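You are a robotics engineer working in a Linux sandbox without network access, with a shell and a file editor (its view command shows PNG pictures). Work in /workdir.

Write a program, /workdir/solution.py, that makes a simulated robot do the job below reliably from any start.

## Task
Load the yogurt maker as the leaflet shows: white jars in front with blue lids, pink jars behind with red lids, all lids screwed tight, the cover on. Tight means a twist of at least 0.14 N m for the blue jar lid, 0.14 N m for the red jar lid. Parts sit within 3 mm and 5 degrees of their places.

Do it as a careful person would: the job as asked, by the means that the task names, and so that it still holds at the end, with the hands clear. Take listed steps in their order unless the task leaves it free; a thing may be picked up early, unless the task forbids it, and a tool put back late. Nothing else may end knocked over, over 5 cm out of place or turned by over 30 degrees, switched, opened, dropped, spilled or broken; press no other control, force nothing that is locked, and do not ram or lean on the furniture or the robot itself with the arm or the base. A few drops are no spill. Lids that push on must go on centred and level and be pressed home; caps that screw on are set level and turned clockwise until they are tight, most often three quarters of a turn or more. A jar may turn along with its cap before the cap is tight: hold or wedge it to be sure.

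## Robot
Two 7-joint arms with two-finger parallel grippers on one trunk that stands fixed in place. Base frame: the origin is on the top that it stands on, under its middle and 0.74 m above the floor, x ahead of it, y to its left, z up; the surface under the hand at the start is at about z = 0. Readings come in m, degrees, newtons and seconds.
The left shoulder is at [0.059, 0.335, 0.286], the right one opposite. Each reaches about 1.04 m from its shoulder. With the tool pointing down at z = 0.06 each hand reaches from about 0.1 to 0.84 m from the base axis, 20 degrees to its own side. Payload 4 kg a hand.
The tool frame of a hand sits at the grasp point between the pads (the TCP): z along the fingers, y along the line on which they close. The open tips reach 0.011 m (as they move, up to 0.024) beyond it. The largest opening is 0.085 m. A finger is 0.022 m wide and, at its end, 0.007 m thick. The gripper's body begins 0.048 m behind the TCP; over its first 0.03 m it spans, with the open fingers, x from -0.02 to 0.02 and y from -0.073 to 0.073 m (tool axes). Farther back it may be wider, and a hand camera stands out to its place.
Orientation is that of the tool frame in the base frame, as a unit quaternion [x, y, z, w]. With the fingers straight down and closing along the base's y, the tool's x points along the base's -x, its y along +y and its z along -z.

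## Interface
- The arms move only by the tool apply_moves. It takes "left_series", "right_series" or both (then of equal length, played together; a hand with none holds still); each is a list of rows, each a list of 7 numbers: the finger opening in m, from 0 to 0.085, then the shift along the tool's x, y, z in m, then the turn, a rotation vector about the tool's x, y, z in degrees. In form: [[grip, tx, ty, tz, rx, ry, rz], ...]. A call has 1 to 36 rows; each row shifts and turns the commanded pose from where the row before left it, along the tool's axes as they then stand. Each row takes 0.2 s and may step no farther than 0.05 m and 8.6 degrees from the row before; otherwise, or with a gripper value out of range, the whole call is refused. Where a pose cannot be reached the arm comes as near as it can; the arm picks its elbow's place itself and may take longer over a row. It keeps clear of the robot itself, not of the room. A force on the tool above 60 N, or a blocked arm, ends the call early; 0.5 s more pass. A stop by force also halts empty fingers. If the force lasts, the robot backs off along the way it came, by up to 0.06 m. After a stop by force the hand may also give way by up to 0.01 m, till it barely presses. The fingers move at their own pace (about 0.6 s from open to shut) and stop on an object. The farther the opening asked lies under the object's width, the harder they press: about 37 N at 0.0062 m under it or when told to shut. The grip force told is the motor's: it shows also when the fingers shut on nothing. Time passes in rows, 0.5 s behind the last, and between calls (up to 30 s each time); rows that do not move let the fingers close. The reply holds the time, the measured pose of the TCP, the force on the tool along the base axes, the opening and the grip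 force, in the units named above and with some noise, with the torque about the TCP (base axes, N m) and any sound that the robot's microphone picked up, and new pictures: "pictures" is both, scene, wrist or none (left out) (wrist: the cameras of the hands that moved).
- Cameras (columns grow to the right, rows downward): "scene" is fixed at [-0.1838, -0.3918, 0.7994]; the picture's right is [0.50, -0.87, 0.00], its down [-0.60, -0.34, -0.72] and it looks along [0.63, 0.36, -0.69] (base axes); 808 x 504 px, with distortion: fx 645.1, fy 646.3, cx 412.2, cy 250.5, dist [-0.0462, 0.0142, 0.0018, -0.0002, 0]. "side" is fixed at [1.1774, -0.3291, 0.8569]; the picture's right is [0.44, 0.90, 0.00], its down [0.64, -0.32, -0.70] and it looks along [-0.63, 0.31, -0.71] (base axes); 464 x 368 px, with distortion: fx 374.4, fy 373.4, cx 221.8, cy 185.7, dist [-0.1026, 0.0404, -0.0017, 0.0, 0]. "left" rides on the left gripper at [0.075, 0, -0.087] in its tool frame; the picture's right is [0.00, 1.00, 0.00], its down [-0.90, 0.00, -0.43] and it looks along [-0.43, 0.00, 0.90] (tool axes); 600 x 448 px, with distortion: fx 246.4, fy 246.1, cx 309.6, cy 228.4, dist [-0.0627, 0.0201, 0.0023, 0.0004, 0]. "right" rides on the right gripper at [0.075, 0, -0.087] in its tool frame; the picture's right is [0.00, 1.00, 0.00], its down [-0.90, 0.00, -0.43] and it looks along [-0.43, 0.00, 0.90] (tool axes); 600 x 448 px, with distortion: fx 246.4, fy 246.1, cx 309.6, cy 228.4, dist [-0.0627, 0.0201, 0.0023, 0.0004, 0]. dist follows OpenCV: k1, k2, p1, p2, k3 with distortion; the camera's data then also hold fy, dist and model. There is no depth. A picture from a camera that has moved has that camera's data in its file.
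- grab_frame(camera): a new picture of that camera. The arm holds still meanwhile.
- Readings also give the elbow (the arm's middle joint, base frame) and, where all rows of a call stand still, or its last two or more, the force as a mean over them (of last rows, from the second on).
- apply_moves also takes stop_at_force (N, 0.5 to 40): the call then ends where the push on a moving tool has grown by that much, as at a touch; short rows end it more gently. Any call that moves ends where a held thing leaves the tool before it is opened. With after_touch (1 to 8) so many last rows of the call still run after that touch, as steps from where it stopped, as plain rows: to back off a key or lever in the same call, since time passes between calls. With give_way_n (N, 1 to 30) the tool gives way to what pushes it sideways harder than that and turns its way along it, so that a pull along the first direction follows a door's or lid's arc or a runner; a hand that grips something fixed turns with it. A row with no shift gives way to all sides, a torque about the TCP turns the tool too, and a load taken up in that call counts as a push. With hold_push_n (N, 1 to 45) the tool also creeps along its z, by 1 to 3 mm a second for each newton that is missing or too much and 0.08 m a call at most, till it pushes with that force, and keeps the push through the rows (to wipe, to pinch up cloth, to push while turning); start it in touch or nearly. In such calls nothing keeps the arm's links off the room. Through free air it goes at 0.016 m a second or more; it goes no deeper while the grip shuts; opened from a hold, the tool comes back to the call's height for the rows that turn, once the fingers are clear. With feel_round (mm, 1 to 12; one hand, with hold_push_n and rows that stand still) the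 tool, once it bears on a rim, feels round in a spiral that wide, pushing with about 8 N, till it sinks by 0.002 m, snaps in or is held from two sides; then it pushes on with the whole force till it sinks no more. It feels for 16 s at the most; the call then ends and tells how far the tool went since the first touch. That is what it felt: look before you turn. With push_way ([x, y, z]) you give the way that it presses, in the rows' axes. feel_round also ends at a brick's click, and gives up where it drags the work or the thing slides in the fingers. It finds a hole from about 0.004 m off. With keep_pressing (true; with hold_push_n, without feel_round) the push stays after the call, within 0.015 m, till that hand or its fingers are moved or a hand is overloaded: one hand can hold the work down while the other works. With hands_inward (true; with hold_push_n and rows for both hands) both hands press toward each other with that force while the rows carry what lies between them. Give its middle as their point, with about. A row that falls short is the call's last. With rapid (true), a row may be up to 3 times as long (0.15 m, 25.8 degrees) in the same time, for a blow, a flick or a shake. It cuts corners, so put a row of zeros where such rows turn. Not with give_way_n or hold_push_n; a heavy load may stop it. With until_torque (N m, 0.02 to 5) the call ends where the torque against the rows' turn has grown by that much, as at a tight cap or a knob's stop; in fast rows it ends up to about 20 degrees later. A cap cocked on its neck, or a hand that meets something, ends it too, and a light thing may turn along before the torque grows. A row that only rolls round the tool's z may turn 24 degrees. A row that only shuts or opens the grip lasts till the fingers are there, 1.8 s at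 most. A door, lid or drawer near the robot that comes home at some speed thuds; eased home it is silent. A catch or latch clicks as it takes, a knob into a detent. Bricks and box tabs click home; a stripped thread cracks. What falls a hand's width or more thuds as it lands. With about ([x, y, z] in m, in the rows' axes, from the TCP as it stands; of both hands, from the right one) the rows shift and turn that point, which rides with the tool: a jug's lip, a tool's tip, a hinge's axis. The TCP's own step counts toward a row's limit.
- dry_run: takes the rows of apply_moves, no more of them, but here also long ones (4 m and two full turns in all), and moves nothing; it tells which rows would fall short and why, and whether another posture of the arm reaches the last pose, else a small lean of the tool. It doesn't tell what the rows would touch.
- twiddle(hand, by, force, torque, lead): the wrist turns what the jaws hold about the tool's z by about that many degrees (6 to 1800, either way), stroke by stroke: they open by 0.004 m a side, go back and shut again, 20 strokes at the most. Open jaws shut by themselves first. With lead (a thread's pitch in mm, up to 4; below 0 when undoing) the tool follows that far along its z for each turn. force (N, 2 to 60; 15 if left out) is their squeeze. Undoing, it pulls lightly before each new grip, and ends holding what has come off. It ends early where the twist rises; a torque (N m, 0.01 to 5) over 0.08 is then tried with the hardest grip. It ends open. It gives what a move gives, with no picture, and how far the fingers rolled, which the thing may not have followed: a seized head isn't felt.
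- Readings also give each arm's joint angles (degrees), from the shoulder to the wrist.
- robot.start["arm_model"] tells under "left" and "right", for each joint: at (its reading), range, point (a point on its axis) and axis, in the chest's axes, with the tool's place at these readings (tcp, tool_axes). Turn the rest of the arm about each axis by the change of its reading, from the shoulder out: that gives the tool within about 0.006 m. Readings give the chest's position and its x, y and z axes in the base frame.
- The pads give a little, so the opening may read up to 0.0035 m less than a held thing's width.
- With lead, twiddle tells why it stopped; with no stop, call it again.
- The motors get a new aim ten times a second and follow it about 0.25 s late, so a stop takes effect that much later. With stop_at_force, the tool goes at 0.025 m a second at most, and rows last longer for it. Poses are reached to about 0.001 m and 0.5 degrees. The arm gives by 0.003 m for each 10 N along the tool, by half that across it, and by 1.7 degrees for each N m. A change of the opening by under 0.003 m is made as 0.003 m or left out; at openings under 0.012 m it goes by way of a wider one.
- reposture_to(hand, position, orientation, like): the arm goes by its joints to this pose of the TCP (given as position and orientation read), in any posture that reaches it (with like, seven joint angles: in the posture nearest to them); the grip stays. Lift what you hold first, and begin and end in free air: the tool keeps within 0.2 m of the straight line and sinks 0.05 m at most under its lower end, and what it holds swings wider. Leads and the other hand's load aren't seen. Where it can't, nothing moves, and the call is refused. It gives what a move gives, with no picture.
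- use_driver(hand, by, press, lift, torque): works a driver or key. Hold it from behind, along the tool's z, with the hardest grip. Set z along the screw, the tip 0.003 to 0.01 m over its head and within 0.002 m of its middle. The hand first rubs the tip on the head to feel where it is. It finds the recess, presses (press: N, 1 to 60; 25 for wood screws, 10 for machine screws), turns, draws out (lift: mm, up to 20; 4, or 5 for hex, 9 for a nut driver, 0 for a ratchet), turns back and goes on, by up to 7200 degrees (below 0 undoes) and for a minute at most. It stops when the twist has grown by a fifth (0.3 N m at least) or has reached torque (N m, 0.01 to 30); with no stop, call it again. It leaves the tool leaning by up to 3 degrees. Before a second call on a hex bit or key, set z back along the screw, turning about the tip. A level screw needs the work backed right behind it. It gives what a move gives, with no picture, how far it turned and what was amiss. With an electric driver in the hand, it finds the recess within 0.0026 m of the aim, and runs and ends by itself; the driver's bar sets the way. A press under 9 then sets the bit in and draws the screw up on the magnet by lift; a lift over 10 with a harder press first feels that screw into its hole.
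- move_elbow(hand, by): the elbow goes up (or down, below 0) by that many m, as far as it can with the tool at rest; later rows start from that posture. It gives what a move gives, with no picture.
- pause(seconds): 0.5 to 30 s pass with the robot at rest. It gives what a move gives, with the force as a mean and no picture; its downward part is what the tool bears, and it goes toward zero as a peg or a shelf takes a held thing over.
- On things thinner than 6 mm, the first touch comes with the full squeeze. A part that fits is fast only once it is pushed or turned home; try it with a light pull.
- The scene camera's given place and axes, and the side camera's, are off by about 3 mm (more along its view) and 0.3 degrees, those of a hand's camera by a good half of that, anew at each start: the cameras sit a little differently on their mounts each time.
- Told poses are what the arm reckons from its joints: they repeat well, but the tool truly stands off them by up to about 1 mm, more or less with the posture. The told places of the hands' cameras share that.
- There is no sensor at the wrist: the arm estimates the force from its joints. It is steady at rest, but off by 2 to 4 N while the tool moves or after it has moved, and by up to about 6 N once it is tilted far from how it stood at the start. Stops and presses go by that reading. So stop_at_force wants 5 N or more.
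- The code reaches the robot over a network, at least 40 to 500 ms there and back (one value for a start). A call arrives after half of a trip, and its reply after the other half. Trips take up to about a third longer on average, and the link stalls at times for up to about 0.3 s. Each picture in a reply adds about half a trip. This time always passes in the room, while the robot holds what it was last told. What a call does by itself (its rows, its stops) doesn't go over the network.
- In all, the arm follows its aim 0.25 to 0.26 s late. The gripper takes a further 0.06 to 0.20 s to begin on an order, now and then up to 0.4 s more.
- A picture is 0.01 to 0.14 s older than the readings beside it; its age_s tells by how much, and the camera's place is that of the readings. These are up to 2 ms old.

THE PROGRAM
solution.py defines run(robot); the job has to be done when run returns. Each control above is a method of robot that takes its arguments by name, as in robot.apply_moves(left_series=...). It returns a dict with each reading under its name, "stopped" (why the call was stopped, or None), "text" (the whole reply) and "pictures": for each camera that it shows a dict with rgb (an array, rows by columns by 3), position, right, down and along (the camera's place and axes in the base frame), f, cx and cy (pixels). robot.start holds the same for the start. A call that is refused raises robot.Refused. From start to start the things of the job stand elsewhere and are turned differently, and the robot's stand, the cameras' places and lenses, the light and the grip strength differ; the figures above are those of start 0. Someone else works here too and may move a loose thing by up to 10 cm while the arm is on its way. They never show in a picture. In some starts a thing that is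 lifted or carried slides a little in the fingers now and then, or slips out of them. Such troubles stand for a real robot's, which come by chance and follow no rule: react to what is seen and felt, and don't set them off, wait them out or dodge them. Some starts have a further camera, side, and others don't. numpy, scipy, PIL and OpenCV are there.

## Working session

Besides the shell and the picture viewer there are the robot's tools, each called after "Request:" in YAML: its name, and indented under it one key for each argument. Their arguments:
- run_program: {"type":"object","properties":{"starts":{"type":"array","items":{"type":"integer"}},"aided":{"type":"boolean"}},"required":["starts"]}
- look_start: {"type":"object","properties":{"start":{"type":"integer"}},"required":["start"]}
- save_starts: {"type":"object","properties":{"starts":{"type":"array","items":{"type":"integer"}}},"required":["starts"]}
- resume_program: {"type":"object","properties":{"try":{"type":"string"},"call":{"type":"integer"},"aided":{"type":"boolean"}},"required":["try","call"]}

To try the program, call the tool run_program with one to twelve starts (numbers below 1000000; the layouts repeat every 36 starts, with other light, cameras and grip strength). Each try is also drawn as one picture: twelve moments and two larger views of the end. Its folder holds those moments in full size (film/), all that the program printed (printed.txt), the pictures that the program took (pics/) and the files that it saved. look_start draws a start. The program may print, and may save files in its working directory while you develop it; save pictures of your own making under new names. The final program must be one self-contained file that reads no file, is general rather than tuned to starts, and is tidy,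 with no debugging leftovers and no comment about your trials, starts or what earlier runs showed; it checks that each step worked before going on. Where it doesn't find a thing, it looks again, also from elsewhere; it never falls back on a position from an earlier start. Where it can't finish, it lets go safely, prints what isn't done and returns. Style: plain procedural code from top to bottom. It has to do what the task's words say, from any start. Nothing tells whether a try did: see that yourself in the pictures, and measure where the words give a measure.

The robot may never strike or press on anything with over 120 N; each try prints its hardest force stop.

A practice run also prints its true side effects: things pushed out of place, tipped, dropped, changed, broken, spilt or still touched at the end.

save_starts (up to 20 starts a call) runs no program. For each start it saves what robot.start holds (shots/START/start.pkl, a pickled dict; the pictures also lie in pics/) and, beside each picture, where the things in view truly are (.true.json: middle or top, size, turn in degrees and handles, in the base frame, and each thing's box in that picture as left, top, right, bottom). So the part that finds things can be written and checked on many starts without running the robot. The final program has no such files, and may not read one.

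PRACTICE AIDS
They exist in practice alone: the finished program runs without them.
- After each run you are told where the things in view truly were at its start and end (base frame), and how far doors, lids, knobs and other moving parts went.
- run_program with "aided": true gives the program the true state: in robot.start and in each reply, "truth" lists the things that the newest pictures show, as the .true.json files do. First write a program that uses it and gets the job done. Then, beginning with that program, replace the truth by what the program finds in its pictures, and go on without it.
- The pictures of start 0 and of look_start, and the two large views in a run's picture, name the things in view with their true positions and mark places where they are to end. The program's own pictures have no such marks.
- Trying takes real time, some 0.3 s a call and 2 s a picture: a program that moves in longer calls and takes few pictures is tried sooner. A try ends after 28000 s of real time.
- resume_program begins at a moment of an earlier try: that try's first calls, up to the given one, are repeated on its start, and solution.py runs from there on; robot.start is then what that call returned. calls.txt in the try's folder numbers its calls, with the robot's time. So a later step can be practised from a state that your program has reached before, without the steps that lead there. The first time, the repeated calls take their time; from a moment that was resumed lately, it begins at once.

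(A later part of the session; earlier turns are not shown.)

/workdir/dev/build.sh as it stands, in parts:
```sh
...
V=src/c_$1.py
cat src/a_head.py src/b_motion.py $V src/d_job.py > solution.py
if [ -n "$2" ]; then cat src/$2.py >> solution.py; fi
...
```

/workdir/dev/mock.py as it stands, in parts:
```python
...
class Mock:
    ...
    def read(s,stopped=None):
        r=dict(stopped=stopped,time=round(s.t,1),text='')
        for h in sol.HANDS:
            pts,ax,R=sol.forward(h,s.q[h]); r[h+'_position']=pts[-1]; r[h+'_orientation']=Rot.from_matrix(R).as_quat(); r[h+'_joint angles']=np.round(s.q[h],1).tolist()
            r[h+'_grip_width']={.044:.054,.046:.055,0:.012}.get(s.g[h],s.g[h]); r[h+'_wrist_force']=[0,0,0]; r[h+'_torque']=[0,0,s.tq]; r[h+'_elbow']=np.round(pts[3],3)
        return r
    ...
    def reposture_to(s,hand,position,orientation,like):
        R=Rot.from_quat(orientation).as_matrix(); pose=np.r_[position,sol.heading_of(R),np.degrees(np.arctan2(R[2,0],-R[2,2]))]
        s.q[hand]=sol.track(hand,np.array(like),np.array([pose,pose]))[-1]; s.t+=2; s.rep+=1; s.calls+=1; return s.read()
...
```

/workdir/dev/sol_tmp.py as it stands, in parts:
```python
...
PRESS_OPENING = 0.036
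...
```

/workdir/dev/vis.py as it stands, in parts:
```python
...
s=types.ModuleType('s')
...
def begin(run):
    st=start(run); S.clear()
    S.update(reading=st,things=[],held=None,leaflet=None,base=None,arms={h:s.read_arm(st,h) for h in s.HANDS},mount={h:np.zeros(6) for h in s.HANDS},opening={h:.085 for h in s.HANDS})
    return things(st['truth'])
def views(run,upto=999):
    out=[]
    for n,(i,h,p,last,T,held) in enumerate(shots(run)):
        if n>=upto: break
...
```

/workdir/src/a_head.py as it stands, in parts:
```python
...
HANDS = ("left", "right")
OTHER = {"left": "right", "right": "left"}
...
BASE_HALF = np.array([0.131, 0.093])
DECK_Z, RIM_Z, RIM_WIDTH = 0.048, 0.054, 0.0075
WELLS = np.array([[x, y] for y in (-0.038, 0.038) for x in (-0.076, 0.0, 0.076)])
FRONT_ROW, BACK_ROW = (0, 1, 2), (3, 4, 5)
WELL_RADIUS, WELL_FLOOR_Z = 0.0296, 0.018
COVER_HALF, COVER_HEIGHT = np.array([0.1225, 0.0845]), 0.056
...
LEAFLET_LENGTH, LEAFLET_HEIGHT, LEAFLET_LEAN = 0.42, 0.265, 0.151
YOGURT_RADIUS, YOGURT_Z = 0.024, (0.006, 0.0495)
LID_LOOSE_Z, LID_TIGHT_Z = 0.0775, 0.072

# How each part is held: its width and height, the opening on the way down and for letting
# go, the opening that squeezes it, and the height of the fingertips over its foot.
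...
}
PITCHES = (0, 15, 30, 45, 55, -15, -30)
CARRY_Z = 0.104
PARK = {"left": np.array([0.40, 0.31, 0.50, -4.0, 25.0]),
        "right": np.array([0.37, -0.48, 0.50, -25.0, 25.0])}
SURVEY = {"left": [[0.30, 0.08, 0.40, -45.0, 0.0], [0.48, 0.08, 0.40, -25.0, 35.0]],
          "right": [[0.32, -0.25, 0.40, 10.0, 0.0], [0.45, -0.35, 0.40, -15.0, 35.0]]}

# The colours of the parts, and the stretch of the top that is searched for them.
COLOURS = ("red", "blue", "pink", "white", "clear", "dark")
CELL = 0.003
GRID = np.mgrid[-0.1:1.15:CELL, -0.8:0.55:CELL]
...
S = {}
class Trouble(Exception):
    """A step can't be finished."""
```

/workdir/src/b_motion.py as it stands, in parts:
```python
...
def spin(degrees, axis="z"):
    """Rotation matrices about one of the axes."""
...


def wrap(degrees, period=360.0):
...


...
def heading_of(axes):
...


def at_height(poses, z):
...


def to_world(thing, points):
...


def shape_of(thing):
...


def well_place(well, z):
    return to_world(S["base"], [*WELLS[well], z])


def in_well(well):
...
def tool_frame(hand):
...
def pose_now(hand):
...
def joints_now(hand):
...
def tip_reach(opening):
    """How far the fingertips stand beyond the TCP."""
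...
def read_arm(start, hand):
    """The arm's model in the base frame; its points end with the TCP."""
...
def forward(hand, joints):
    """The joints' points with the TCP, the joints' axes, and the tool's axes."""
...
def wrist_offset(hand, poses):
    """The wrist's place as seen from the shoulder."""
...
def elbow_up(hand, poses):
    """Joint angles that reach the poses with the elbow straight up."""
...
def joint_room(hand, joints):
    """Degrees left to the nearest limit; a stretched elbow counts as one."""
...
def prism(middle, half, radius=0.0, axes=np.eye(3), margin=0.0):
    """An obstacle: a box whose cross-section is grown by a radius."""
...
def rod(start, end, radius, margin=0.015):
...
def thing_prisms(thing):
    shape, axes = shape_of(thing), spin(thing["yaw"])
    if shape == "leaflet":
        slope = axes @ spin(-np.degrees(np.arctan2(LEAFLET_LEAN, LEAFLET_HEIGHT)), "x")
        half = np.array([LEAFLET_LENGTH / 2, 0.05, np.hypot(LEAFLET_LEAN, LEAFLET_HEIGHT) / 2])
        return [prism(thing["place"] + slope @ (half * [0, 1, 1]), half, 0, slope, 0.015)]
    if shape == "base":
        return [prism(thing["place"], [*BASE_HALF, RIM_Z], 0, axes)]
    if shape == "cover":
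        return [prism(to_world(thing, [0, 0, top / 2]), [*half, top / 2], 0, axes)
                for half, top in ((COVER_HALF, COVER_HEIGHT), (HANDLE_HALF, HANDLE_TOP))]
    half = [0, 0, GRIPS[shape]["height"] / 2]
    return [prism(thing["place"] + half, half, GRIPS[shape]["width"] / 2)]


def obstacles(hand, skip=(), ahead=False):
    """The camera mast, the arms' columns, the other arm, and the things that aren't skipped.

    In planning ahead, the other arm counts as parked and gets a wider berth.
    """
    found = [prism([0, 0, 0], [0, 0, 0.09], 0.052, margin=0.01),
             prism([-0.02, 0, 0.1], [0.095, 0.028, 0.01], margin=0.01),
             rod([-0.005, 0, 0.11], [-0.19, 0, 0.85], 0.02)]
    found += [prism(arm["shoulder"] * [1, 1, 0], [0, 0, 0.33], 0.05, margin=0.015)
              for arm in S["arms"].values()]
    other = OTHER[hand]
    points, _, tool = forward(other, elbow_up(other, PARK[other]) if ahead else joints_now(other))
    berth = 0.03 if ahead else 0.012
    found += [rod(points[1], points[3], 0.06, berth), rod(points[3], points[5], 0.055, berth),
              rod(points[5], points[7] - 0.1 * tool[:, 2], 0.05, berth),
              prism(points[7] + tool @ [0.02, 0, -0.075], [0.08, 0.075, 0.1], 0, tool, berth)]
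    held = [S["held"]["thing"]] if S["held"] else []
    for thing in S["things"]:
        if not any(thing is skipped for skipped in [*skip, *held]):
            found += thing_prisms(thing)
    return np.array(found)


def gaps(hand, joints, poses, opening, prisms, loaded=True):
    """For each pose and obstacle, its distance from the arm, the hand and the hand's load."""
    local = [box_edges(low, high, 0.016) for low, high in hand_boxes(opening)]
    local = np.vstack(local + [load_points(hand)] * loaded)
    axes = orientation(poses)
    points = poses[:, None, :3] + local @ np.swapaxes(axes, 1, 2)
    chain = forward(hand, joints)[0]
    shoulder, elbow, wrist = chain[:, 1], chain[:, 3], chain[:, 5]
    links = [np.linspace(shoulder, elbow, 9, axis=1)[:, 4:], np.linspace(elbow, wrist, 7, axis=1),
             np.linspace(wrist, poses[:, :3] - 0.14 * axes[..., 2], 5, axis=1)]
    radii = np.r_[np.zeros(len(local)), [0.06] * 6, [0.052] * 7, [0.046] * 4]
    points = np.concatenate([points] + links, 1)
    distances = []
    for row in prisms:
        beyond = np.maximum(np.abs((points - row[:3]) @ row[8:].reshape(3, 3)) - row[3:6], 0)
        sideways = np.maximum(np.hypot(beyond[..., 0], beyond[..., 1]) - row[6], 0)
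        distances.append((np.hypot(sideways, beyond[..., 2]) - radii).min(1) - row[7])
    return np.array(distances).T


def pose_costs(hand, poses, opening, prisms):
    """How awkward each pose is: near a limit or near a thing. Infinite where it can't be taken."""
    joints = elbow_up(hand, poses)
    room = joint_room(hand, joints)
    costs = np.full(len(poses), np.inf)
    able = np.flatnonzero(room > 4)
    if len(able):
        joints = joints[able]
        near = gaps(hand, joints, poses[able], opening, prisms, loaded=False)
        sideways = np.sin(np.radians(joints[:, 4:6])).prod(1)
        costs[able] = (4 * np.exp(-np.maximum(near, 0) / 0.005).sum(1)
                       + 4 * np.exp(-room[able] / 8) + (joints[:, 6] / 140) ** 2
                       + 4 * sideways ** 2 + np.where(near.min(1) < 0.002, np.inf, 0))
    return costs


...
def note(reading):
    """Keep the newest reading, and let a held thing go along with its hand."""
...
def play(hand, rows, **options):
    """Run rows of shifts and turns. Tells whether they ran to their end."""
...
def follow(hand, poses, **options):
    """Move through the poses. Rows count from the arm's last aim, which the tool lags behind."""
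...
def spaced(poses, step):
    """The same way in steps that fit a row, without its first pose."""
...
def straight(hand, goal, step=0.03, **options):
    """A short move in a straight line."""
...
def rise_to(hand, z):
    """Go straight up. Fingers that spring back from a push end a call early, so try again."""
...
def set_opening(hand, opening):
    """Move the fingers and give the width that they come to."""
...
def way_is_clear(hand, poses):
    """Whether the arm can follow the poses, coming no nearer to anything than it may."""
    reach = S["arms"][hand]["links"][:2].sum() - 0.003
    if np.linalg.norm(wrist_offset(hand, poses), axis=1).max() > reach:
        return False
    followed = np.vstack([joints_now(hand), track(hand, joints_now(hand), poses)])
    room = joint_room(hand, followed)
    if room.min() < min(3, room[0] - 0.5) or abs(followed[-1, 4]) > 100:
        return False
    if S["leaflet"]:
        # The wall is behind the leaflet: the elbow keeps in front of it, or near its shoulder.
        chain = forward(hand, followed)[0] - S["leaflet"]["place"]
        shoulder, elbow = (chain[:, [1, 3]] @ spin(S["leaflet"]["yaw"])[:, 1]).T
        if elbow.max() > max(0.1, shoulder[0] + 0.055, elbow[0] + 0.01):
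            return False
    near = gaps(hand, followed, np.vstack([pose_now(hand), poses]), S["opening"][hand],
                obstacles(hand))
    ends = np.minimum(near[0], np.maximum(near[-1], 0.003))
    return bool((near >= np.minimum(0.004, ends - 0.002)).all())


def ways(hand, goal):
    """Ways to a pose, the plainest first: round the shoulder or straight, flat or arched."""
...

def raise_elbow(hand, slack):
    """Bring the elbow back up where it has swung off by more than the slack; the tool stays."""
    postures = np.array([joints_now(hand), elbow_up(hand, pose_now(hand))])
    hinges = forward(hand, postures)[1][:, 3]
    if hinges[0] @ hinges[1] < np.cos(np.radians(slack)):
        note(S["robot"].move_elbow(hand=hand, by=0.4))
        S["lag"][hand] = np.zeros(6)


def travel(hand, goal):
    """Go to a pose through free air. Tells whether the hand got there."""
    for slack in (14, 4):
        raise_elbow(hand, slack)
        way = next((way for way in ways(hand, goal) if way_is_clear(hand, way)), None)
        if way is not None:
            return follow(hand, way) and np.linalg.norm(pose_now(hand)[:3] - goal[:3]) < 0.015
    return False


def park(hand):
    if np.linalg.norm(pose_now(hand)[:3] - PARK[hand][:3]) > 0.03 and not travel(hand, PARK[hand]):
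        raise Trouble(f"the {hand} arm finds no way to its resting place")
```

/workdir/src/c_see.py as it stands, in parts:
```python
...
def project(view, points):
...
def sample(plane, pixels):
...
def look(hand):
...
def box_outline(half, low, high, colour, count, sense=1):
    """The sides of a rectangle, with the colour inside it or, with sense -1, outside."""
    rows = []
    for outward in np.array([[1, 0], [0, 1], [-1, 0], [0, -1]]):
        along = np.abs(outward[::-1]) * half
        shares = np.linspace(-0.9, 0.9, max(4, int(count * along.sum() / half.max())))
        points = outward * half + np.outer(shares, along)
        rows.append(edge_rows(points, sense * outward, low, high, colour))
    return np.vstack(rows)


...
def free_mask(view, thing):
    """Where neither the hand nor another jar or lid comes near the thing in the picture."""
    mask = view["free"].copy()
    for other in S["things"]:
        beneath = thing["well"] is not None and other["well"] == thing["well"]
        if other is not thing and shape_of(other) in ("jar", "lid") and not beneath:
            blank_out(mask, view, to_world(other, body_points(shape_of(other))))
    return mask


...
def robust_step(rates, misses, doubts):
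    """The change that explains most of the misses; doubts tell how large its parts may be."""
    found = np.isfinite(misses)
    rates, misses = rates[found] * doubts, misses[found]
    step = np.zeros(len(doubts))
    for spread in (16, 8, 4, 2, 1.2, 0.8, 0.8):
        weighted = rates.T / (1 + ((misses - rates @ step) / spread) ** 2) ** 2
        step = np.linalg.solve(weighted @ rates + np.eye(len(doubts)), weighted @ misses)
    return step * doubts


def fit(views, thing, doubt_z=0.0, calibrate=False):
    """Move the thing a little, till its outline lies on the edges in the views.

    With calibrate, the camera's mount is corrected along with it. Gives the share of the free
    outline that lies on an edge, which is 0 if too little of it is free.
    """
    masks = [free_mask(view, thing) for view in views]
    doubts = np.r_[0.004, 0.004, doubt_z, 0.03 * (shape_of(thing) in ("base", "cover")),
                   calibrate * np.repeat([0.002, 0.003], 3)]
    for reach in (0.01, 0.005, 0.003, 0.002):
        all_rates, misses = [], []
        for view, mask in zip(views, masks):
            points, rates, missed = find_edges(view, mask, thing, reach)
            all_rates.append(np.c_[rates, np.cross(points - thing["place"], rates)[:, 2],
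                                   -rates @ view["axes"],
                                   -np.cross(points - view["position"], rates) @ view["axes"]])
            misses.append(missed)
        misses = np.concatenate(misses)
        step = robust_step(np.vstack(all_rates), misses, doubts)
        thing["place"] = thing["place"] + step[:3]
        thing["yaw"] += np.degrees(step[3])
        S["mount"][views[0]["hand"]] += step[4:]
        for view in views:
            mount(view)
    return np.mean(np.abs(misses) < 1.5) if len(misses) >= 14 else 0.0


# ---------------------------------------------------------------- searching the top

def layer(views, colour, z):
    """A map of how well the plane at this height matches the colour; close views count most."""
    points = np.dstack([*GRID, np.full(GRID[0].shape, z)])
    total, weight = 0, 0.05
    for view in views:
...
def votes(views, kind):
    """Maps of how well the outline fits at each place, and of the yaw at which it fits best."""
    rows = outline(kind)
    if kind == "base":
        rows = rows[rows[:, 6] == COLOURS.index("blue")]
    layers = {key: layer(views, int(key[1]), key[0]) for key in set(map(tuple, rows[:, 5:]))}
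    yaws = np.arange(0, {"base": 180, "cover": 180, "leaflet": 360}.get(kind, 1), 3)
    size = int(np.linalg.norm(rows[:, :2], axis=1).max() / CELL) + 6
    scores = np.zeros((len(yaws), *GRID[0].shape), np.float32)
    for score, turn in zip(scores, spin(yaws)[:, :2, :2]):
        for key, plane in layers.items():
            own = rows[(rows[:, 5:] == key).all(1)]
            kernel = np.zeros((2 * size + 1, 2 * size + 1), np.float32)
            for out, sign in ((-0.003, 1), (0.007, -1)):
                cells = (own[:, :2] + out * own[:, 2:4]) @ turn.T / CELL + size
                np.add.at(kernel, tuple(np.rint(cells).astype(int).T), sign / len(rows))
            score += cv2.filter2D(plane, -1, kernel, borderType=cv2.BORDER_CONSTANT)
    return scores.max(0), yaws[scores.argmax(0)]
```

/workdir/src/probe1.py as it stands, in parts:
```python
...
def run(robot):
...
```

```bash
cd /workdir && python3 - <<'E'
p='src/a_head.py'; t=open(p).read()
old=t[t.index('# How each part is held'):t.index('PITCHES =')]
new='''COUNTS = {"leaflet": 1, "base": 1, "cover": 1,
          "red lid": 3, "blue lid": 3, "pink jar": 3, "white jar": 3}

# How each part is handled: its width and height, the opening on the way down and for letting
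# go, the height of the fingertips over its foot, the height at which its foot is to rest, and
# how much higher it may seem to be there if it has slid in the fingers.
GRIPS = {
    "jar": dict(width=0.054, height=0.066, open=0.076, free=0.063, tips=0.035,
                rest=0.018, slide=0.022),
    "lid": dict(width=0.055, height=0.014, open=0.074, free=0.064, tips=0.003,
                rest=0.077, slide=0.012),
    "cover": dict(width=0.012, height=0.078, open=0.044, free=0.030, tips=0.060,
                  rest=0.047, slide=0.018),
}
'''
t=t.replace(old,new)
t=t.replace("WELL_RADIUS, WELL_FLOOR_Z = 0.0296, 0.018","WELL_RADIUS = 0.0296")
t=t.replace("LID_LOOSE_Z, LID_TIGHT_Z = 0.0775, 0.072\n\n","THREAD_TURN, THREAD_DROP, TIGHT_TWIST = 450.0, 0.005, 0.14\n")
t=t.replace("CARRY_Z = 0.104\n","CARRY_Z = 0.104\nPRESS_OPENING = 0.036\n")
open(p,'w').write(t)

p='src/b_motion.py'; t=open(p).read()
t=t.replace('''def well_place(well, z):
    return to_world(S["base"], [*WELLS[well], z])
''','''def found(kind):
    return [thing for thing in S["things"] if thing["kind"] == kind]


def resting_spot(well, z):
    """A place in a well or, with none, over the base's middle, and the base's yaw."""
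    middle = (0, 0) if well is None else WELLS[well]
    return dict(place=to_world(S["base"], [*middle, z]), yaw=S["base"]["yaw"])
''')
t=t.replace('''        return [prism(thing["place"], [*BASE_HALF, RIM_Z], 0, axes)]
''','''        rims = [prism(to_world(thing, [*(side * (BASE_HALF - RIM_WIDTH / 2)), 0]),
                      [*np.where(side, RIM_WIDTH / 2, BASE_HALF), RIM_Z], 0, axes)
                for side in SIDES]
        return [prism(thing["place"], [*BASE_HALF, DECK_Z], 0, axes), *rims]
''')
old=t[t.index('    distances = []\n    for row in prisms'):t.index('def pose_costs')]
t=t.replace(old,'''    return np.array([(distances(points, row) - radii).min(1) for row in prisms]).T


''')
t=t.replace('''def gaps(hand, joints''','''def distances(points, row):
    """How far the points are from an obstacle, less its margin."""
    beyond = np.maximum(np.abs((points - row[:3]) @ row[8:].reshape(3, 3)) - row[3:6], 0)
    sideways = np.maximum(np.hypot(beyond[..., 0], beyond[..., 1]) - row[6], 0)
    return np.hypot(sideways, beyond[..., 2]) - row[7]


def gaps(hand, joints''')
old=t[t.index('def obstacles('):t.index('def distances(')]
t=t.replace(old,'''def standing_prisms(skip=()):
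    """The camera mast, the arms' columns, and the things that aren't skipped."""
    prisms = [prism([0, 0, 0], [0, 0, 0.09], 0.052, margin=0.01),
              prism([-0.02, 0, 0.1], [0.095, 0.028, 0.01], margin=0.01),
              rod([-0.005, 0, 0.11], [-0.19, 0, 0.85], 0.02)]
    prisms += [prism(arm["shoulder"] * [1, 1, 0], [0, 0, 0.33], 0.05, margin=0.015)
               for arm in S["arms"].values()]
    held = [S["held"]["thing"]] if S["held"] else []
    for thing in S["things"]:
        if not any(thing is skipped for skipped in [*skip, *held]):
            prisms += thing_prisms(thing)
    return prisms


def obstacles(hand, skip=(), ahead=False):
    """What stands about, and the other arm: in planning ahead parked, with a wider berth."""
    other = OTHER[hand]
    points, _, tool = forward(other, elbow_up(other, PARK[other]) if ahead else joints_now(other))
    berth = 0.03 if ahead else 0.012
    return standing_prisms(skip) + [
        rod(points[1], points[3], 0.06, berth), rod(points[3], points[5], 0.055, berth),
        rod(points[5], points[7] - 0.1 * tool[:, 2], 0.05, berth),
        prism(points[7] + tool @ [0.02, 0, -0.075], [0.08, 0.075, 0.1], 0, tool, berth)]


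''')
t=t.replace('''    if S["leaflet"]:
        # The wall''','''    for leaflet in found("leaflet"):
        # The wall''').replace('S["leaflet"]','leaflet')
old=t[t.index('def raise_elbow('):]
t=t.replace(old,'''def raise_elbow(hand, slack):
    """Bring the elbow back up where it has swung off by more than the slack.

    A new posture does it wholly, but lets the tool stray: that is for high, free air only.
    """
    pose = pose_now(hand)
    postures = np.array([joints_now(hand), elbow_up(hand, pose)])
    hinges = forward(hand, postures)[1][:, 3]
    if hinges[0] @ hinges[1] > np.cos(np.radians(slack)):
        return
    near = gaps(hand, postures, np.array([pose, pose]), S["opening"][hand], obstacles(hand))
    if pose[2] > 0.24 and near.min() > 0.05 and joint_room(hand, postures[1]) > 4:
        quaternion = Rotation.from_matrix(orientation(pose)).as_quat()
        note(S["robot"].reposture_to(hand=hand, position=pose[:3].tolist(),
                                     orientation=quaternion.tolist(), like=postures[1].tolist()))
    else:
        note(S["robot"].move_elbow(hand=hand, by=0.4))
    S["lag"][hand] = np.zeros(6)


def clear_way(hand, goal):
    return next((way for way in ways(hand, goal) if way_is_clear(hand, way)), None)


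def travel(hand, goal):
    """Go to a pose through free air, if need be by a high stop. Tells whether it got there."""
    raise_elbow(hand, 14)
    way = clear_way(hand, goal)
    if way is None:
        ahead = S["arms"][hand]["shoulder"] * [0, 0.5, 0] + [0.4, 0, 0.36]
        swing = np.angle((ahead - S["arms"][hand]["shoulder"]) @ [1, 1j, 0], deg=True)
        way = clear_way(hand, np.r_[ahead, swing, goal[4]])
        if way is None or not follow(hand, way):
            return False
        raise_elbow(hand, 4)
        way = clear_way(hand, goal)
    return (way is not None and follow(hand, way)
            and np.linalg.norm(pose_now(hand)[:3] - goal[:3]) < 0.015)


def park(hand):
    if np.linalg.norm(pose_now(hand)[:3] - PARK[hand][:3]) > 0.03 and not travel(hand, PARK[hand]):
        raise Trouble(f"the {hand} arm finds no way to its resting place")


def use_hand(hand):
    park(OTHER[hand])
    S["working"] = hand


''')
open(p,'w').write(t)
p='src/a_head.py'; t=open(p).read()
t=t.replace("DECK_Z, RIM_Z,","SIDES = np.array([[1, 0], [0, 1], [-1, 0], [0, -1]])\nDECK_Z, RIM_Z,")
open(p,'w').write(t)
p='src/c_see.py'; t=open(p).read()
t=t.replace("for outward in np.array([[1, 0], [0, 1], [-1, 0], [0, -1]]):","for outward in SIDES:")
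t=t.replace("borderType=cv2.BORDER_CONSTANT","borderType=cv2.BORDER_REPLICATE")
t=t.replace('''    found = np.isfinite(misses)
    rates, misses = rates[found] * doubts, misses[found]''','''    known = np.isfinite(misses)
    rates, misses = rates[known] * doubts, misses[known]''')
open(p,'w').write(t)
E
cat > src/c_survey.py <<'E'


def search(views):
    """Find all that isn't in its place yet. Gives the kinds of which some are missing."""
    S["things"] = [thing for thing in S["things"] if thing["well"] is not None]
    for kind, count in COUNTS.items():
        scores, yaws = votes(views, kind)
        while len(found(kind)) < count and scores.max() > 0.35:
            cell = np.unravel_index(scores.argmax(), scores.shape)
            place = np.array([GRID[0][cell], GRID[1][cell], 0])
            scores[np.hypot(GRID[0] - place[0], GRID[1] - place[1]) < 0.045] = 0
            thing = dict(kind=kind, place=place, yaw=float(yaws[cell]), well=None)
            if min(distances(place + [0, 0, 0.01], row) for row in standing_prisms()) > 0.015:
                if fit(views, thing) > 0.35:
                    S["things"].append(thing)
        if kind == "base" and found(kind):
            base = found(kind)[0]
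            if S["base"]:
                base["yaw"] = S["base"]["yaw"] + wrap(base["yaw"] - S["base"]["yaw"], 180)
            S["base"] = base
            carry_along()
    return [kind for kind, count in COUNTS.items() if len(found(kind)) < count]


def carry_along():
    """What is in the wells goes with the base."""
    for thing in S["things"]:
        if thing["well"] is not None:
            thing.update(resting_spot(thing["well"], thing["place"][2]))
E
cat > dev/t10.py <<'E'
from vis import *
from multiprocessing import Pool
cv2.setNumThreads(1)
def one(run):
    T=begin(run); V=views(run,8)[2:]; t=time.time(); out=run[9:]; rec={}
    _fit=s.fit
    def fit(views,thing,**k):
        q=_fit(views,thing,**k); e=min(np.linalg.norm(o['place'][:2]-thing['place'][:2]) for o in T if o['kind']==thing['kind'])
        rec.setdefault(thing['kind'],[]).append((q,e,thing['place'][:2])); return q
    s.fit=fit; old=dict(s.COUNTS)
    miss=s.search(V)
    for k,r in rec.items(): out+=' | %s q%.2f e%.0f'%(k[0]+k.split()[-1][0],min(x[0] for x in r),1e3*max(x[1] for x in r))
    out+=' %s %.0fs'%(miss,time.time()-t)
    rec.clear(); s.COUNTS.update({k:5 for k in old if ' ' in k}); S['base']=None; s.search(V); s.COUNTS.update(old); s.fit=_fit
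    return out+' FALSE '+str([(k,round(float(x[0]),2),x[2].round(2).tolist()) for k,r in rec.items() for x in r if x[1]>.02 and x[0]>.2])
for o in Pool(2).imap(one,sorted(glob.glob('runs/020_*')+glob.glob('runs/015_*'))): print(o)
E
OMP_NUM_THREADS=1 python3 dev/t10.py
```

```text
start2 | ll q0.48 e3 | bb q0.94 e0 | cc q0.84 e1 | rl q0.91 e1 | bl q0.89 e1 | pj q0.87 e3 | wj q0.93 e1 [] 7s FALSE [('white jar', 0.27, [0.13, 0.48]), ('white jar', 0.35, [1.01, -0.61]), ('white jar', 0.35, [0.92, -0.7])]
start29 | ll q0.81 e0 | bb q0.86 e1 | cc q0.89 e2 | rl q0.87 e2 | bl q0.75 e2 | pj q0.83 e2 | wj q0.91 e1 [] 7s FALSE []
start35 | ll q0.53 e3 | bb q0.80 e2 | cc q0.62 e3 | rl q1.00 e3 | bl q0.99 e3 | pj q0.81 e3 | wj q0.80 e3 [] 6s FALSE [('white jar', 0.29, [1.01, -0.66]), ('white jar', 0.26, [0.24, 0.5])]
start8 | ll q0.57 e6 | bb q0.94 e1 | cc q0.86 e1 | rl q0.97 e2 | bl q0.97 e1 | pj q0.98 e1 | wj q0.90 e3 [] 6s FALSE [('white jar', 0.28, [1.01, -0.65]), ('white jar', 0.24, [0.07, 0.51])]
start1 | ll q0.67 e5 | bb q0.95 e2 | cc q0.85 e1 | rl q0.86 e3 | bl q0.91 e2 | pj q0.93 e2 | wj q0.88 e2 [] 6s FALSE [('white jar', 0.21, [0.99, -0.66])]
start10 | ll q0.59 e2 | bb q0.81 e2 | cc q0.82 e1 | rl q0.73 e3 | bl q0.78 e3 | pj q0.73 e2 | wj q0.77 e2 [] 6s FALSE [('white jar', 0.21, [0.24, 0.49]), ('white jar', 0.21, [0.99, -0.73])]
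start14 | ll q0.49 e3 | bb q0.92 e1 | cc q0.90 e2 | rl q0.77 e2 | bl q0.84 e2 | pj q0.74 e3 | wj q0.85 e2 [] 6s FALSE [('white jar', 0.23, [1.0, -0.68]), ('white jar', 0.45, [0.09, 0.51])]
start17 | ll q0.69 e2 | bb q0.74 e2 | cc q0.88 e1 | rl q0.86 e4 | bl q0.85 e5 | pj q0.81 e4 | wj q0.80 e4 [] 6s FALSE []
start20 | ll q0.53 e4 | bb q0.94 e2 | cc q0.79 e3 | rl q1.00 e4 | bl q1.00 e3 | pj q0.88 e3 | wj q0.87 e2 [] 6s FALSE [('white jar', 0.29, [0.21, 0.5]), ('white jar', 0.25, [1.0, -0.67])]
start23 | ll q0.52 e2 | bb q0.93 e2 | cc q0.83 e2 | rl q0.86 e4 | bl q0.84 e4 | pj q0.72 e2 | wj q0.84 e3 [] 6s FALSE [('white jar', 0.23, [1.0, -0.67]), ('white jar', 0.41, [0.13, 0.48]), ('white jar', 0.35, [1.12, -0.25]), ('white jar', 0.23, [0.98, -0.75])]
start26 | ll q0.69 e2 | bb q0.97 e3 | cc q0.86 e4 | rl q1.00 e2 | bl q1.00 e3 | pj q0.95 e3 | wj q0.94 e3 [] 6s FALSE [('white jar', 0.21, [0.3, 0.41]), ('white jar', 0.25, [1.0, -0.65]), ('white jar', 0.23, [0.11, 0.46]), ('white jar', 0.39, [0.26, 0.5]), ('white jar', 0.25, [0.98, -0.74]), ('white jar', 0.47, [0.36, 0.55])]
start30 | ll q0.61 e2 | bb q0.84 e0 | cc q0.77 e2 | rl q0.77 e5 | bl q0.82 e4 | pj q0.87 e1 | wj q0.91 e1 [] 7s FALSE []
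start32 | ll q0.49 e1 | bb q0.78 e1 | cc q0.73 e3 | rl q0.66 e3 | bl q0.71 e2 | pj q0.80 e2 | wj q0.89 e2 [] 6s FALSE [('white jar', 0.25, [1.09, 0.5]), ('white jar', 0.33, [0.1, -0.79])]
start4 | ll q0.53 e2 | bb q0.94 e4 | cc q0.91 e4 | rl q0.84 e4 | bl q0.78 e4 | pj q0.68 e3 | wj q0.76 e3 [] 7s FALSE [('white jar', 0.38, [0.26, 0.5]), ('white jar', 0.38, [0.02, 0.48])]
start7 | ll q0.36 e2 | bb q0.79 e4 | cc q0.80 e4 | rl q0.73 e2 | bl q0.76 e5 | pj q0.61 e6 | wj q0.64 e5 [] 7s FALSE []
start71 | ll q0.50 e6 | bb q0.94 e2 | cc q0.81 e4 | rl q0.92 e4 | bl q0.84 e3 | pj q0.77 e3 | wj q0.75 e4 [] 7s FALSE [('white jar', 0.6, [0.02, 0.49]), ('white jar', 0.21, [0.12, 0.46]), ('white jar', 0.29, [1.0, -0.66]), ('white jar', 0.22, [0.23, 0.5])]
```

```bash
cd /workdir && python3 - <<'E'
p='src/c_see.py'; t=open(p).read()
t=t.replace('''        for view, mask in zip(views, masks):
            points, rates, missed''','''        for view, mask in zip(views, masks):
            mount(view)
            points, rates, missed''')
t=t.replace('''        S["mount"][views[0]["hand"]] += step[4:]
        for view in views:
            mount(view)
    return np.mean(np.abs(misses) < 1.5) if len(misses) >= 14 else 0.0
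''','''        S["mount"][views[0]["hand"]] += step[4:]
    return np.mean(np.abs(misses) < 1.5) if len(misses) >= 14 else np.nan


def confirm(views, thing):
    """Whether the thing shows where it is thought to be; if so, its place is refined."""
    before = dict(thing)
    if fit(views, thing) > 0.45 and np.linalg.norm(thing["place"] - before["place"]) < 0.01:
        return True
    thing.update(before)
    return False
''')
t=t.replace("outline that lies on an edge, which is 0 if too little of it is free.","outline that lies on an edge, or nan if too little of it is free.")
t=t.replace("def fit(views, thing, doubt_z=0.0, calibrate=False):","def fit(views, thing, calibrate=False):").replace("0.004, 0.004, doubt_z,","0.004, 0.004, 0,")
t=t.replace('''    """Where neither the hand nor another jar or lid comes near the thing in the picture."""
    mask = view["free"].copy()
    for other in S["things"]:
        beneath = thing["well"] is not None and other["well"] == thing["well"]
        if other is not thing and shape_of(other) in ("jar", "lid") and not beneath:
''','''    """Where neither the hand nor a jar or lid covers the picture, but for the thing and its mate."""
    mask = view["free"].copy()
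    for other in S["things"]:
        apart = np.linalg.norm((other["place"] - thing["place"])[:2]) > 0.02
        if shape_of(other) in ("jar", "lid") and (apart or thing["kind"] == "base"):
''')
open(p,'w').write(t)
E
cat > src/c_survey.py <<'E'


def has_room(place):
    """Whether a thing can stand there: in front of the wall, and not where another one is."""
    behind = any((place - leaflet["place"]) @ spin(leaflet["yaw"])[:, 1] > LEAFLET_LEAN
                 for leaflet in found("leaflet"))
    nearest = min(distances(place + [0, 0, 0.01], row) for row in standing_prisms())
    return nearest > 0.015 and not behind


def carry_along():
    """What is in the wells goes with the base."""
    for thing in S["things"]:
        if thing["well"] is not None:
            thing.update(resting_spot(thing["well"], thing["place"][2]))


def search(views):
    """Find all that isn't in a well. Gives the kinds of which some are missing."""
    S["things"] = [thing for thing in S["things"] if thing["well"] is not None]
    for kind, count in COUNTS.items():
        scores, yaws = votes(views, kind)
        while len(found(kind)) < count and scores.max() > (0.55 if kind == "leaflet" else 0.35):
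            cell = np.unravel_index(scores.argmax(), scores.shape)
            place = np.array([GRID[0][cell], GRID[1][cell], 0])
            scores[np.hypot(GRID[0] - place[0], GRID[1] - place[1]) < 0.045] = 0
            thing = dict(kind=kind, place=place, yaw=float(yaws[cell]), well=None)
            if kind == "base":
                thing["yaw"] = S["base"]["yaw"] + wrap(thing["yaw"] - S["base"]["yaw"], 180)
            if kind == "leaflet" or ((kind == "base" or has_room(place))
                                     and fit(views, thing) > 0.4):
                S["things"].append(thing)
        if kind == "base" and found(kind):
            S["base"] = found(kind)[0]
            carry_along()
    return [kind for kind, count in COUNTS.items() if len(found(kind)) < count]


def survey():
    """Look over the top from above till everything is found. Gives the views."""
    views = []
    for shift in SURVEY_SHIFTS:
        for hand in ("left", "right") if S["working"] == "left" else ("right", "left"):
            for pose in [*(SURVEY[hand] + np.array(shift)), PARK[hand]]:
                if travel(hand, pose):
                    views.append(look(hand))
        missing = search(views[-12:])
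        if not missing:
            return views[-12:]
    raise Trouble("not found: " + ", ".join(missing))


def calibrate(hand):
    """Look down on the base from three sides, which shows how the camera sits on its mount."""
    use_hand(hand)
    shoulder = S["arms"][hand]["shoulder"]
    x, y, _ = S["base"]["place"] - shoulder
    swing = np.degrees(np.arctan2(y, x))
    spot = shoulder + spin(swing) @ [np.clip(np.hypot(x, y), 0.3, 0.62), 0, 0]
    views = [look(hand) for turn, z in ((-100, 0.25), (0, 0.19), (100, 0.25))
             if travel(hand, np.r_[spot[:2], z, swing + turn, 0])]
    if len(views) > 1 and fit(views, S["base"], calibrate=True) > 0.6:
        return True
    S["mount"][hand] = np.zeros(6)
    return False


def read_wall(view, side):
    """Tells 1 if that long wall of the base has the lettering, -1 if the socket, else 0."""
    z, x = np.mgrid[0.004:0.046:0.001, -0.125:0.125:0.001]
    wall = np.dstack([-side * x, np.full_like(x, side * BASE_HALF[1]), z])
    pixels = project(view, to_world(S["base"], wall))
    shade = sample(np.float32(view["rgb"][..., 0]), pixels) + 4
    ink = 1 - shade / cv2.morphologyEx(shade, cv2.MORPH_CLOSE, np.ones((27, 27)))
    patches = [(abs(x - middle) < half) & (abs(z - height) < 0.003) for middle, half, height
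               in ((-0.064, 0.045, 0.0095), (0.01, 0.015, 0.0095), (-0.073, 0.008, 0.029))]
    if sample(free_mask(view, S["base"]), pixels)[np.any(patches, 0)].mean() < 0.9:
        return 0
    letters, blank, socket = (ink[patch].mean() for patch in patches)
    return int(letters - blank > 0.08 and socket < 0.15) - int(socket > 0.35 and letters < 0.2)


def find_front():
    """Look at the base's free long wall, and set its yaw so that the front row is in front."""
    base = S["base"]
    side = np.sign((base["place"] - found("leaflet")[0]["place"]) @ spin(base["yaw"])[:, 1])
    outward = base["yaw"] + side * 90
    poses = []
    for out in (0.19, 0.15):
        eye = to_world(base, [0, side * (BASE_HALF[1] + out), 0.23])
        for turn in range(0, 360, 45):
            pose = np.r_[eye, outward + turn, 10 - 35 * np.cos(np.radians(turn))]
            pose[:3] -= orientation(pose) @ CAMERA_PLACE
            poses.append(pose)
    costs = np.array([pose_costs(hand, np.array(poses), 0.085, obstacles(hand, ahead=True))
                      + 2 * (hand != S["working"]) for hand in HANDS])
    for choice in np.argsort(costs.ravel())[:min(5, np.isfinite(costs).sum())]:
        hand, pose = HANDS[choice // len(poses)], poses[choice % len(poses)]
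        use_hand(hand)
        if travel(hand, pose):
            view = look(hand)
            marks = read_wall(view, side)
            if marks:
                base["yaw"] += 180 * (marks == side)
                return True
    return False


def get_bearings():
    """Find the things, the cameras' mounts and the base's front."""
    for hand in HANDS:
        pose = pose_now(hand)
        if pose[2] < 0.33:
            pose[:2] += 0.08 * (S["arms"][hand]["shoulder"][:2] - pose[:2])
            straight(hand, at_height(pose, 0.33))
    for _ in range(3):
        views = survey()
        if calibrate("left") and calibrate("right") and find_front():
            for thing in S["things"]:
                confirm(views, thing)
            return
    raise Trouble("the base and its front can't be made out")


E
cat > src/d_job.py <<'E'
# ---------------------------------------------------------------- picking and putting

def grasp_poses(shape, place, headings, pitch):
    """Poses in which the fingers close on a thing that stands at the place."""
    grip, lean = GRIPS[shape], np.radians(pitch)
    rise = grip["tips"] + tip_reach(grip["width"]) * np.cos(lean) + 0.011 * abs(np.sin(lean))
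    positions = place + spin(headings) @ [-0.01 * np.sin(lean), 0, rise]
    return np.c_[positions, headings, np.full(len(headings), pitch)]


def best_heading(hand, shape, spot, pitch, opening, prisms):
    """The cost and the heading of the best grasp at a spot, which has a place and a yaw."""
    headings = spot["yaw"] + np.arange(0, 360, 180 if shape == "cover" else 7.5)
    poses = grasp_poses(shape, spot["place"], headings, pitch)
    above = poses + [0, 0, CARRY_Z - spot["place"][2], 0, 0]
    costs = pose_costs(hand, poses, opening, prisms) + pose_costs(hand, above, opening, prisms)
    return costs.min(), headings[costs.argmin()]


def choose_grasp(thing, spot, skip):
    """The cost, hand, heading and pitch that suit both taking the thing and setting it down."""
    shape, best = shape_of(thing), (np.inf, None, None, None)
    grip = GRIPS[shape]
    for hand in HANDS:
        prisms = obstacles(hand, [thing, *skip], ahead=True)
        for pitch in PITCHES:
            cost = abs(pitch) / 10 + (pitch < 0) + (hand != S["working"])
            if cost < best[0]:
                taking, heading = best_heading(hand, shape, thing, pitch, grip["open"], prisms)
                cost += taking
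            if cost < best[0]:
                cost += best_heading(hand, shape, spot, pitch, grip["free"], prisms)[0]
            if cost < best[0]:
                best = (cost, hand, heading, pitch)
    return best


def holding(hand):
    """Whether something is still between the shut fingers; if not, it is given up as lost."""
    if S["held"] and S["reading"][hand + "_grip_width"] < 0.008:
        S["held"] = None
    return S["held"] is not None


def lower(hand, pose):
    """Go down to the pose gently. Tells whether the hand got there without a touch."""
    return straight(hand, pose, 0.005, stop_at_force=7)


def neighbours_stay(view, thing):
    """Whether no loose thing near this one is gone from its place."""
    return not any(fit([view], dict(other)) < 0.2 for other in S["things"]
                   if shape_of(other) in ("jar", "lid") and other["place"][2] == 0
                   and np.linalg.norm(other["place"] - thing["place"]) < 0.16)


def pick(hand, thing, heading, pitch):
    """Take the thing, looking at it twice on the way down. Tells whether the hand has it."""
    shape = shape_of(thing)
    grip = GRIPS[shape]
    use_hand(hand)
    S["opening"][hand] = grip["open"]
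    pose = grasp_poses(shape, thing["place"], [heading], pitch)[0]
    hover_z = pose[2] + CARRY_Z - thing["place"][2]
    if not travel(hand, at_height(pose, hover_z)):
        return False
    for height in (grip["height"] - grip["tips"] + 0.008, 0):
        view = look(hand)
        if not confirm([view], thing) or (height and not neighbours_stay(view, thing)):
            break
        if shape == "cover":
            heading += wrap(thing["yaw"] - heading, 180)
        pose = grasp_poses(shape, thing["place"], [heading], pitch)[0]
        straight(hand, at_height(pose, pose_now(hand)[2]))
        if not lower(hand, pose + [0, 0, height, 0, 0]):
            break
    else:
        if abs(set_opening(hand, 0.0) - grip["width"]) < 0.004:
            position, axes = tool_frame(hand)
            S["held"] = dict(hand=hand, thing=thing, origin=dict(thing),
                             offset=axes.T @ (thing["place"] - position) * [1, 0, 1],
                             axes=axes.T @ spin(heading_of(axes)))
        else:
            set_opening(hand, grip["open"])
    rise_to(hand, hover_z)
    return holding(hand)


def placing_pose(spot, z, heading, pitch):
    """The pose that brings the held thing's foot to this height over the spot."""
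    pose = np.r_[spot["place"][:2], z, heading, pitch]
    if shape_of(S["held"]["thing"]) == "cover":
        pose[3] += wrap(spot["yaw"] - heading, 180)
    pose[:3] -= orientation(pose) @ S["held"]["offset"]
    return pose


def carry_over(spot, skip=()):
    """Bring the held thing over the spot. Tells whether it got there."""
    hand, shape = S["held"]["hand"], shape_of(S["held"]["thing"])
    pitch = min(PITCHES, key=lambda pitch: abs(pitch - pose_now(hand)[4]))
    heading = best_heading(hand, shape, spot, pitch, GRIPS[shape]["free"], obstacles(hand, skip))[1]
    S["held"]["turn"] = heading, pitch
    return travel(hand, placing_pose(spot, CARRY_Z, heading, pitch)) & holding(hand)


def set_down(spot, allowed):
    """Lower the held thing till it touches, and let go if that is within the allowed height."""
    hand, thing, turn = (S["held"][key] for key in ("hand", "thing", "turn"))
    hover = placing_pose(spot, CARRY_Z, *turn)
    straight(hand, hover)
    for _ in range(3):
        touched = not lower(hand, placing_pose(spot, spot["place"][2] - 0.006, *turn))
        rests = thing["place"][2] < spot["place"][2] + allowed
        if rests or not holding(hand):
            S["held"] = None
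            thing.update(place=spot["place"], yaw=spot["yaw"])
            set_opening(hand, GRIPS[shape_of(thing)]["free"])
            break
        rise_to(hand, pose_now(hand)[2] + 0.006)
    rise_to(hand, hover[2])
    return S["held"] is None


def put_back():
    """Set what is held down where it was taken from."""
    if S["held"] and holding(S["held"]["hand"]):
        origin = S["held"]["origin"]
        carried = carry_over(origin, in_well(origin["well"]))
        if S["held"] and not (carried and set_down(origin, 0.025)):
            raise Trouble(f"the {origin['kind']} can't be set down")


def see_base(hand):
    """Look at the base, and take its place anew. Gives the view, or None if it has moved off."""
    view = look(hand)
    if not confirm([view], S["base"]):
        return None
    carry_along()
    return view


def put(hand, thing, well):
    """Set the held thing in its place, let go and look. Tells whether it is there."""
    grip = GRIPS[shape_of(thing)]
    if not carry_over(resting_spot(well, grip["rest"]), in_well(well)):
        return False
    for _ in range(2):
        if see_base(hand) is None:
            return False
        if set_down(resting_spot(well, grip["rest"]), grip["slide"]):
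            if confirm([look(hand)], thing):
                thing["well"] = well
                return True
            return False
    return False


def bring(kind, well):
    """Take a loose thing of this kind to its place, looking anew after each miss."""
    grip = GRIPS[kind.split()[-1]]
    for _ in range(6):
        spot = resting_spot(well, grip["rest"])
        loose = [thing for thing in found(kind) if thing["well"] is None]
        grasps = [choose_grasp(thing, spot, in_well(well)) for thing in loose]
        chosen = int(np.argmin([grasp[0] for grasp in grasps]))
        thing, (cost, hand, heading, pitch) = loose[chosen], grasps[chosen]
        if hand is None:
            break
        if pick(hand, thing, heading, pitch) and put(hand, thing, well):
            return thing
        put_back()
        survey()
    raise Trouble(f"no {kind} could be brought to its place")


# ---------------------------------------------------------------- screwing

def over_lid(hand, well, z):
    """The pose, with the last joint in mid range, that has the fingertips over a lid at z."""
    tips = GRIPS["lid"]["height"] + tip_reach(PRESS_OPENING)
    pose = np.r_[resting_spot(well, z + tips)["place"], 0, 0]
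    pose[3] = np.angle(wrist_offset(hand, pose) @ [1, 1j, 0], deg=True)
    return pose


def touch_lid(hand, middle, sweep):
    """Wind the wrist back and come down on the lid. Gives the height at which it is met."""
    straight(hand, middle)
    start = middle + [0, 0, 0, sweep, 0]
    straight(hand, start)
    if lower(hand, start - [0, 0, 0.026, 0, 0]):
        raise Trouble("a lid isn't on its jar")
    return pose_now(hand)[2]


def turn_lid(hand, degrees, push):
    """Press on the lid and roll the hand clockwise. Gives the twist against it at the end."""
    count = int(np.ceil(degrees / 7.5))
    rows = np.vstack([np.zeros((4, 6)), np.tile([0, 0, 0, 0, 0, degrees / count], (count, 1))])
    play(hand, rows, hold_push_n=push)
    return S["reading"][hand + "_torque"][2]


def screw(lid):
    """Turn the lid with the fingertips on its top till it is down and tight.

    The push also wedges the jar in its well, so that it turns along only at a higher twist.
    """
    well, clear_z = lid["well"], GRIPS["lid"]["rest"] + 0.012
    hand = min(HANDS, key=lambda hand: (hand != S["working"]) + pose_costs(
        hand, over_lid(hand, well, clear_z)[None], PRESS_OPENING, obstacles(hand, ahead=True))[0])
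    use_hand(hand)
    S["opening"][hand] = PRESS_OPENING
    if not travel(hand, over_lid(hand, well, clear_z + 0.04)) or see_base(hand) is None:
        raise Trouble(f"the {lid['kind']} can't be reached")
    middle = over_lid(hand, well, clear_z)
    straight(hand, middle)
    sweep = next((sweep for sweep in (120, 80, 60) if all(
        way_is_clear(hand, spaced(np.array([middle, middle + [0, 0, 0, turn, 0]]), 0.04))
        for turn in (sweep, -sweep))), 40)
    heights, twists = [], []
    for _ in range(int(np.ceil(THREAD_TURN / (2 * sweep)))):
        heights.append(touch_lid(hand, middle, sweep))
        turn_lid(hand, 2 * sweep, 16)
        rise_to(hand, middle[2])
    for _ in range(10):
        heights.append(touch_lid(hand, middle, 22.5))
        twist = turn_lid(hand, 45, 29)
        rise_to(hand, middle[2])
        if heights[0] - heights[-1] > THREAD_DROP - 0.0007:
            twists.append(twist)
        if len(twists) >= 3 and np.mean(twists[-4:]) >= TIGHT_TWIST:
            break
    if len(twists) < 3:
        raise Trouble(f"a {lid['kind']} doesn't screw down")
    lid["place"] = resting_spot(well, GRIPS["lid"]["rest"] - THREAD_DROP)["place"]
    rise_to(hand, middle[2] + 0.03)


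# ---------------------------------------------------------------- the job

def run(robot):
    S.clear()
    S.update(robot=robot, reading=robot.start, things=[], held=None, working=None,
             base=dict(yaw=0.0), arms={hand: read_arm(robot.start, hand) for hand in HANDS},
             opening={hand: 0.085 for hand in HANDS}, lag={hand: np.zeros(6) for hand in HANDS},
             mount={hand: np.zeros(6) for hand in HANDS})
    try:
        get_bearings()
        for row, jar, lid in ((BACK_ROW, "pink jar", "red lid"), (FRONT_ROW, "white jar", "blue lid")):
            wells = sorted(row, key=lambda well: -np.linalg.norm(resting_spot(well, 0)["place"]))
            for well in wells:
                bring(jar, well)
            for well in wells:
                screw(bring(lid, well))
        bring("cover", None)
        park(S["working"])
    except Trouble as trouble:
        print("Not done:", trouble)
E
python3 - <<'E'
p='/workdir/src/a_head.py'; t=open(p).read()
t=t.replace('''[0.45, -0.35, 0.40, -15.0, 35.0]]}
''','''[0.45, -0.35, 0.40, -15.0, 35.0]]}
SURVEY_SHIFTS = ([0, 0, 0, 0, 0], [0.07, -0.07, -0.03, 25, 0], [-0.03, 0.03, 0.03, -25, 10])
CAMERA_PLACE = [0.075, 0, -0.087]
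''')
open(p,'w').write(t)
E
cat > dev/build.sh <<'E'
#!/bin/bash
# build.sh [extra dev file]
cd /workdir
cat src/a_head.py src/b_motion.py src/c_see.py src/c_survey.py src/d_job.py > solution.py
for f in "$@"; do cat src/$f.py >> solution.py; done
python3 -c "import ast;ast.parse(open('/workdir/solution.py').read())"
E
```

```text
(no output)
```

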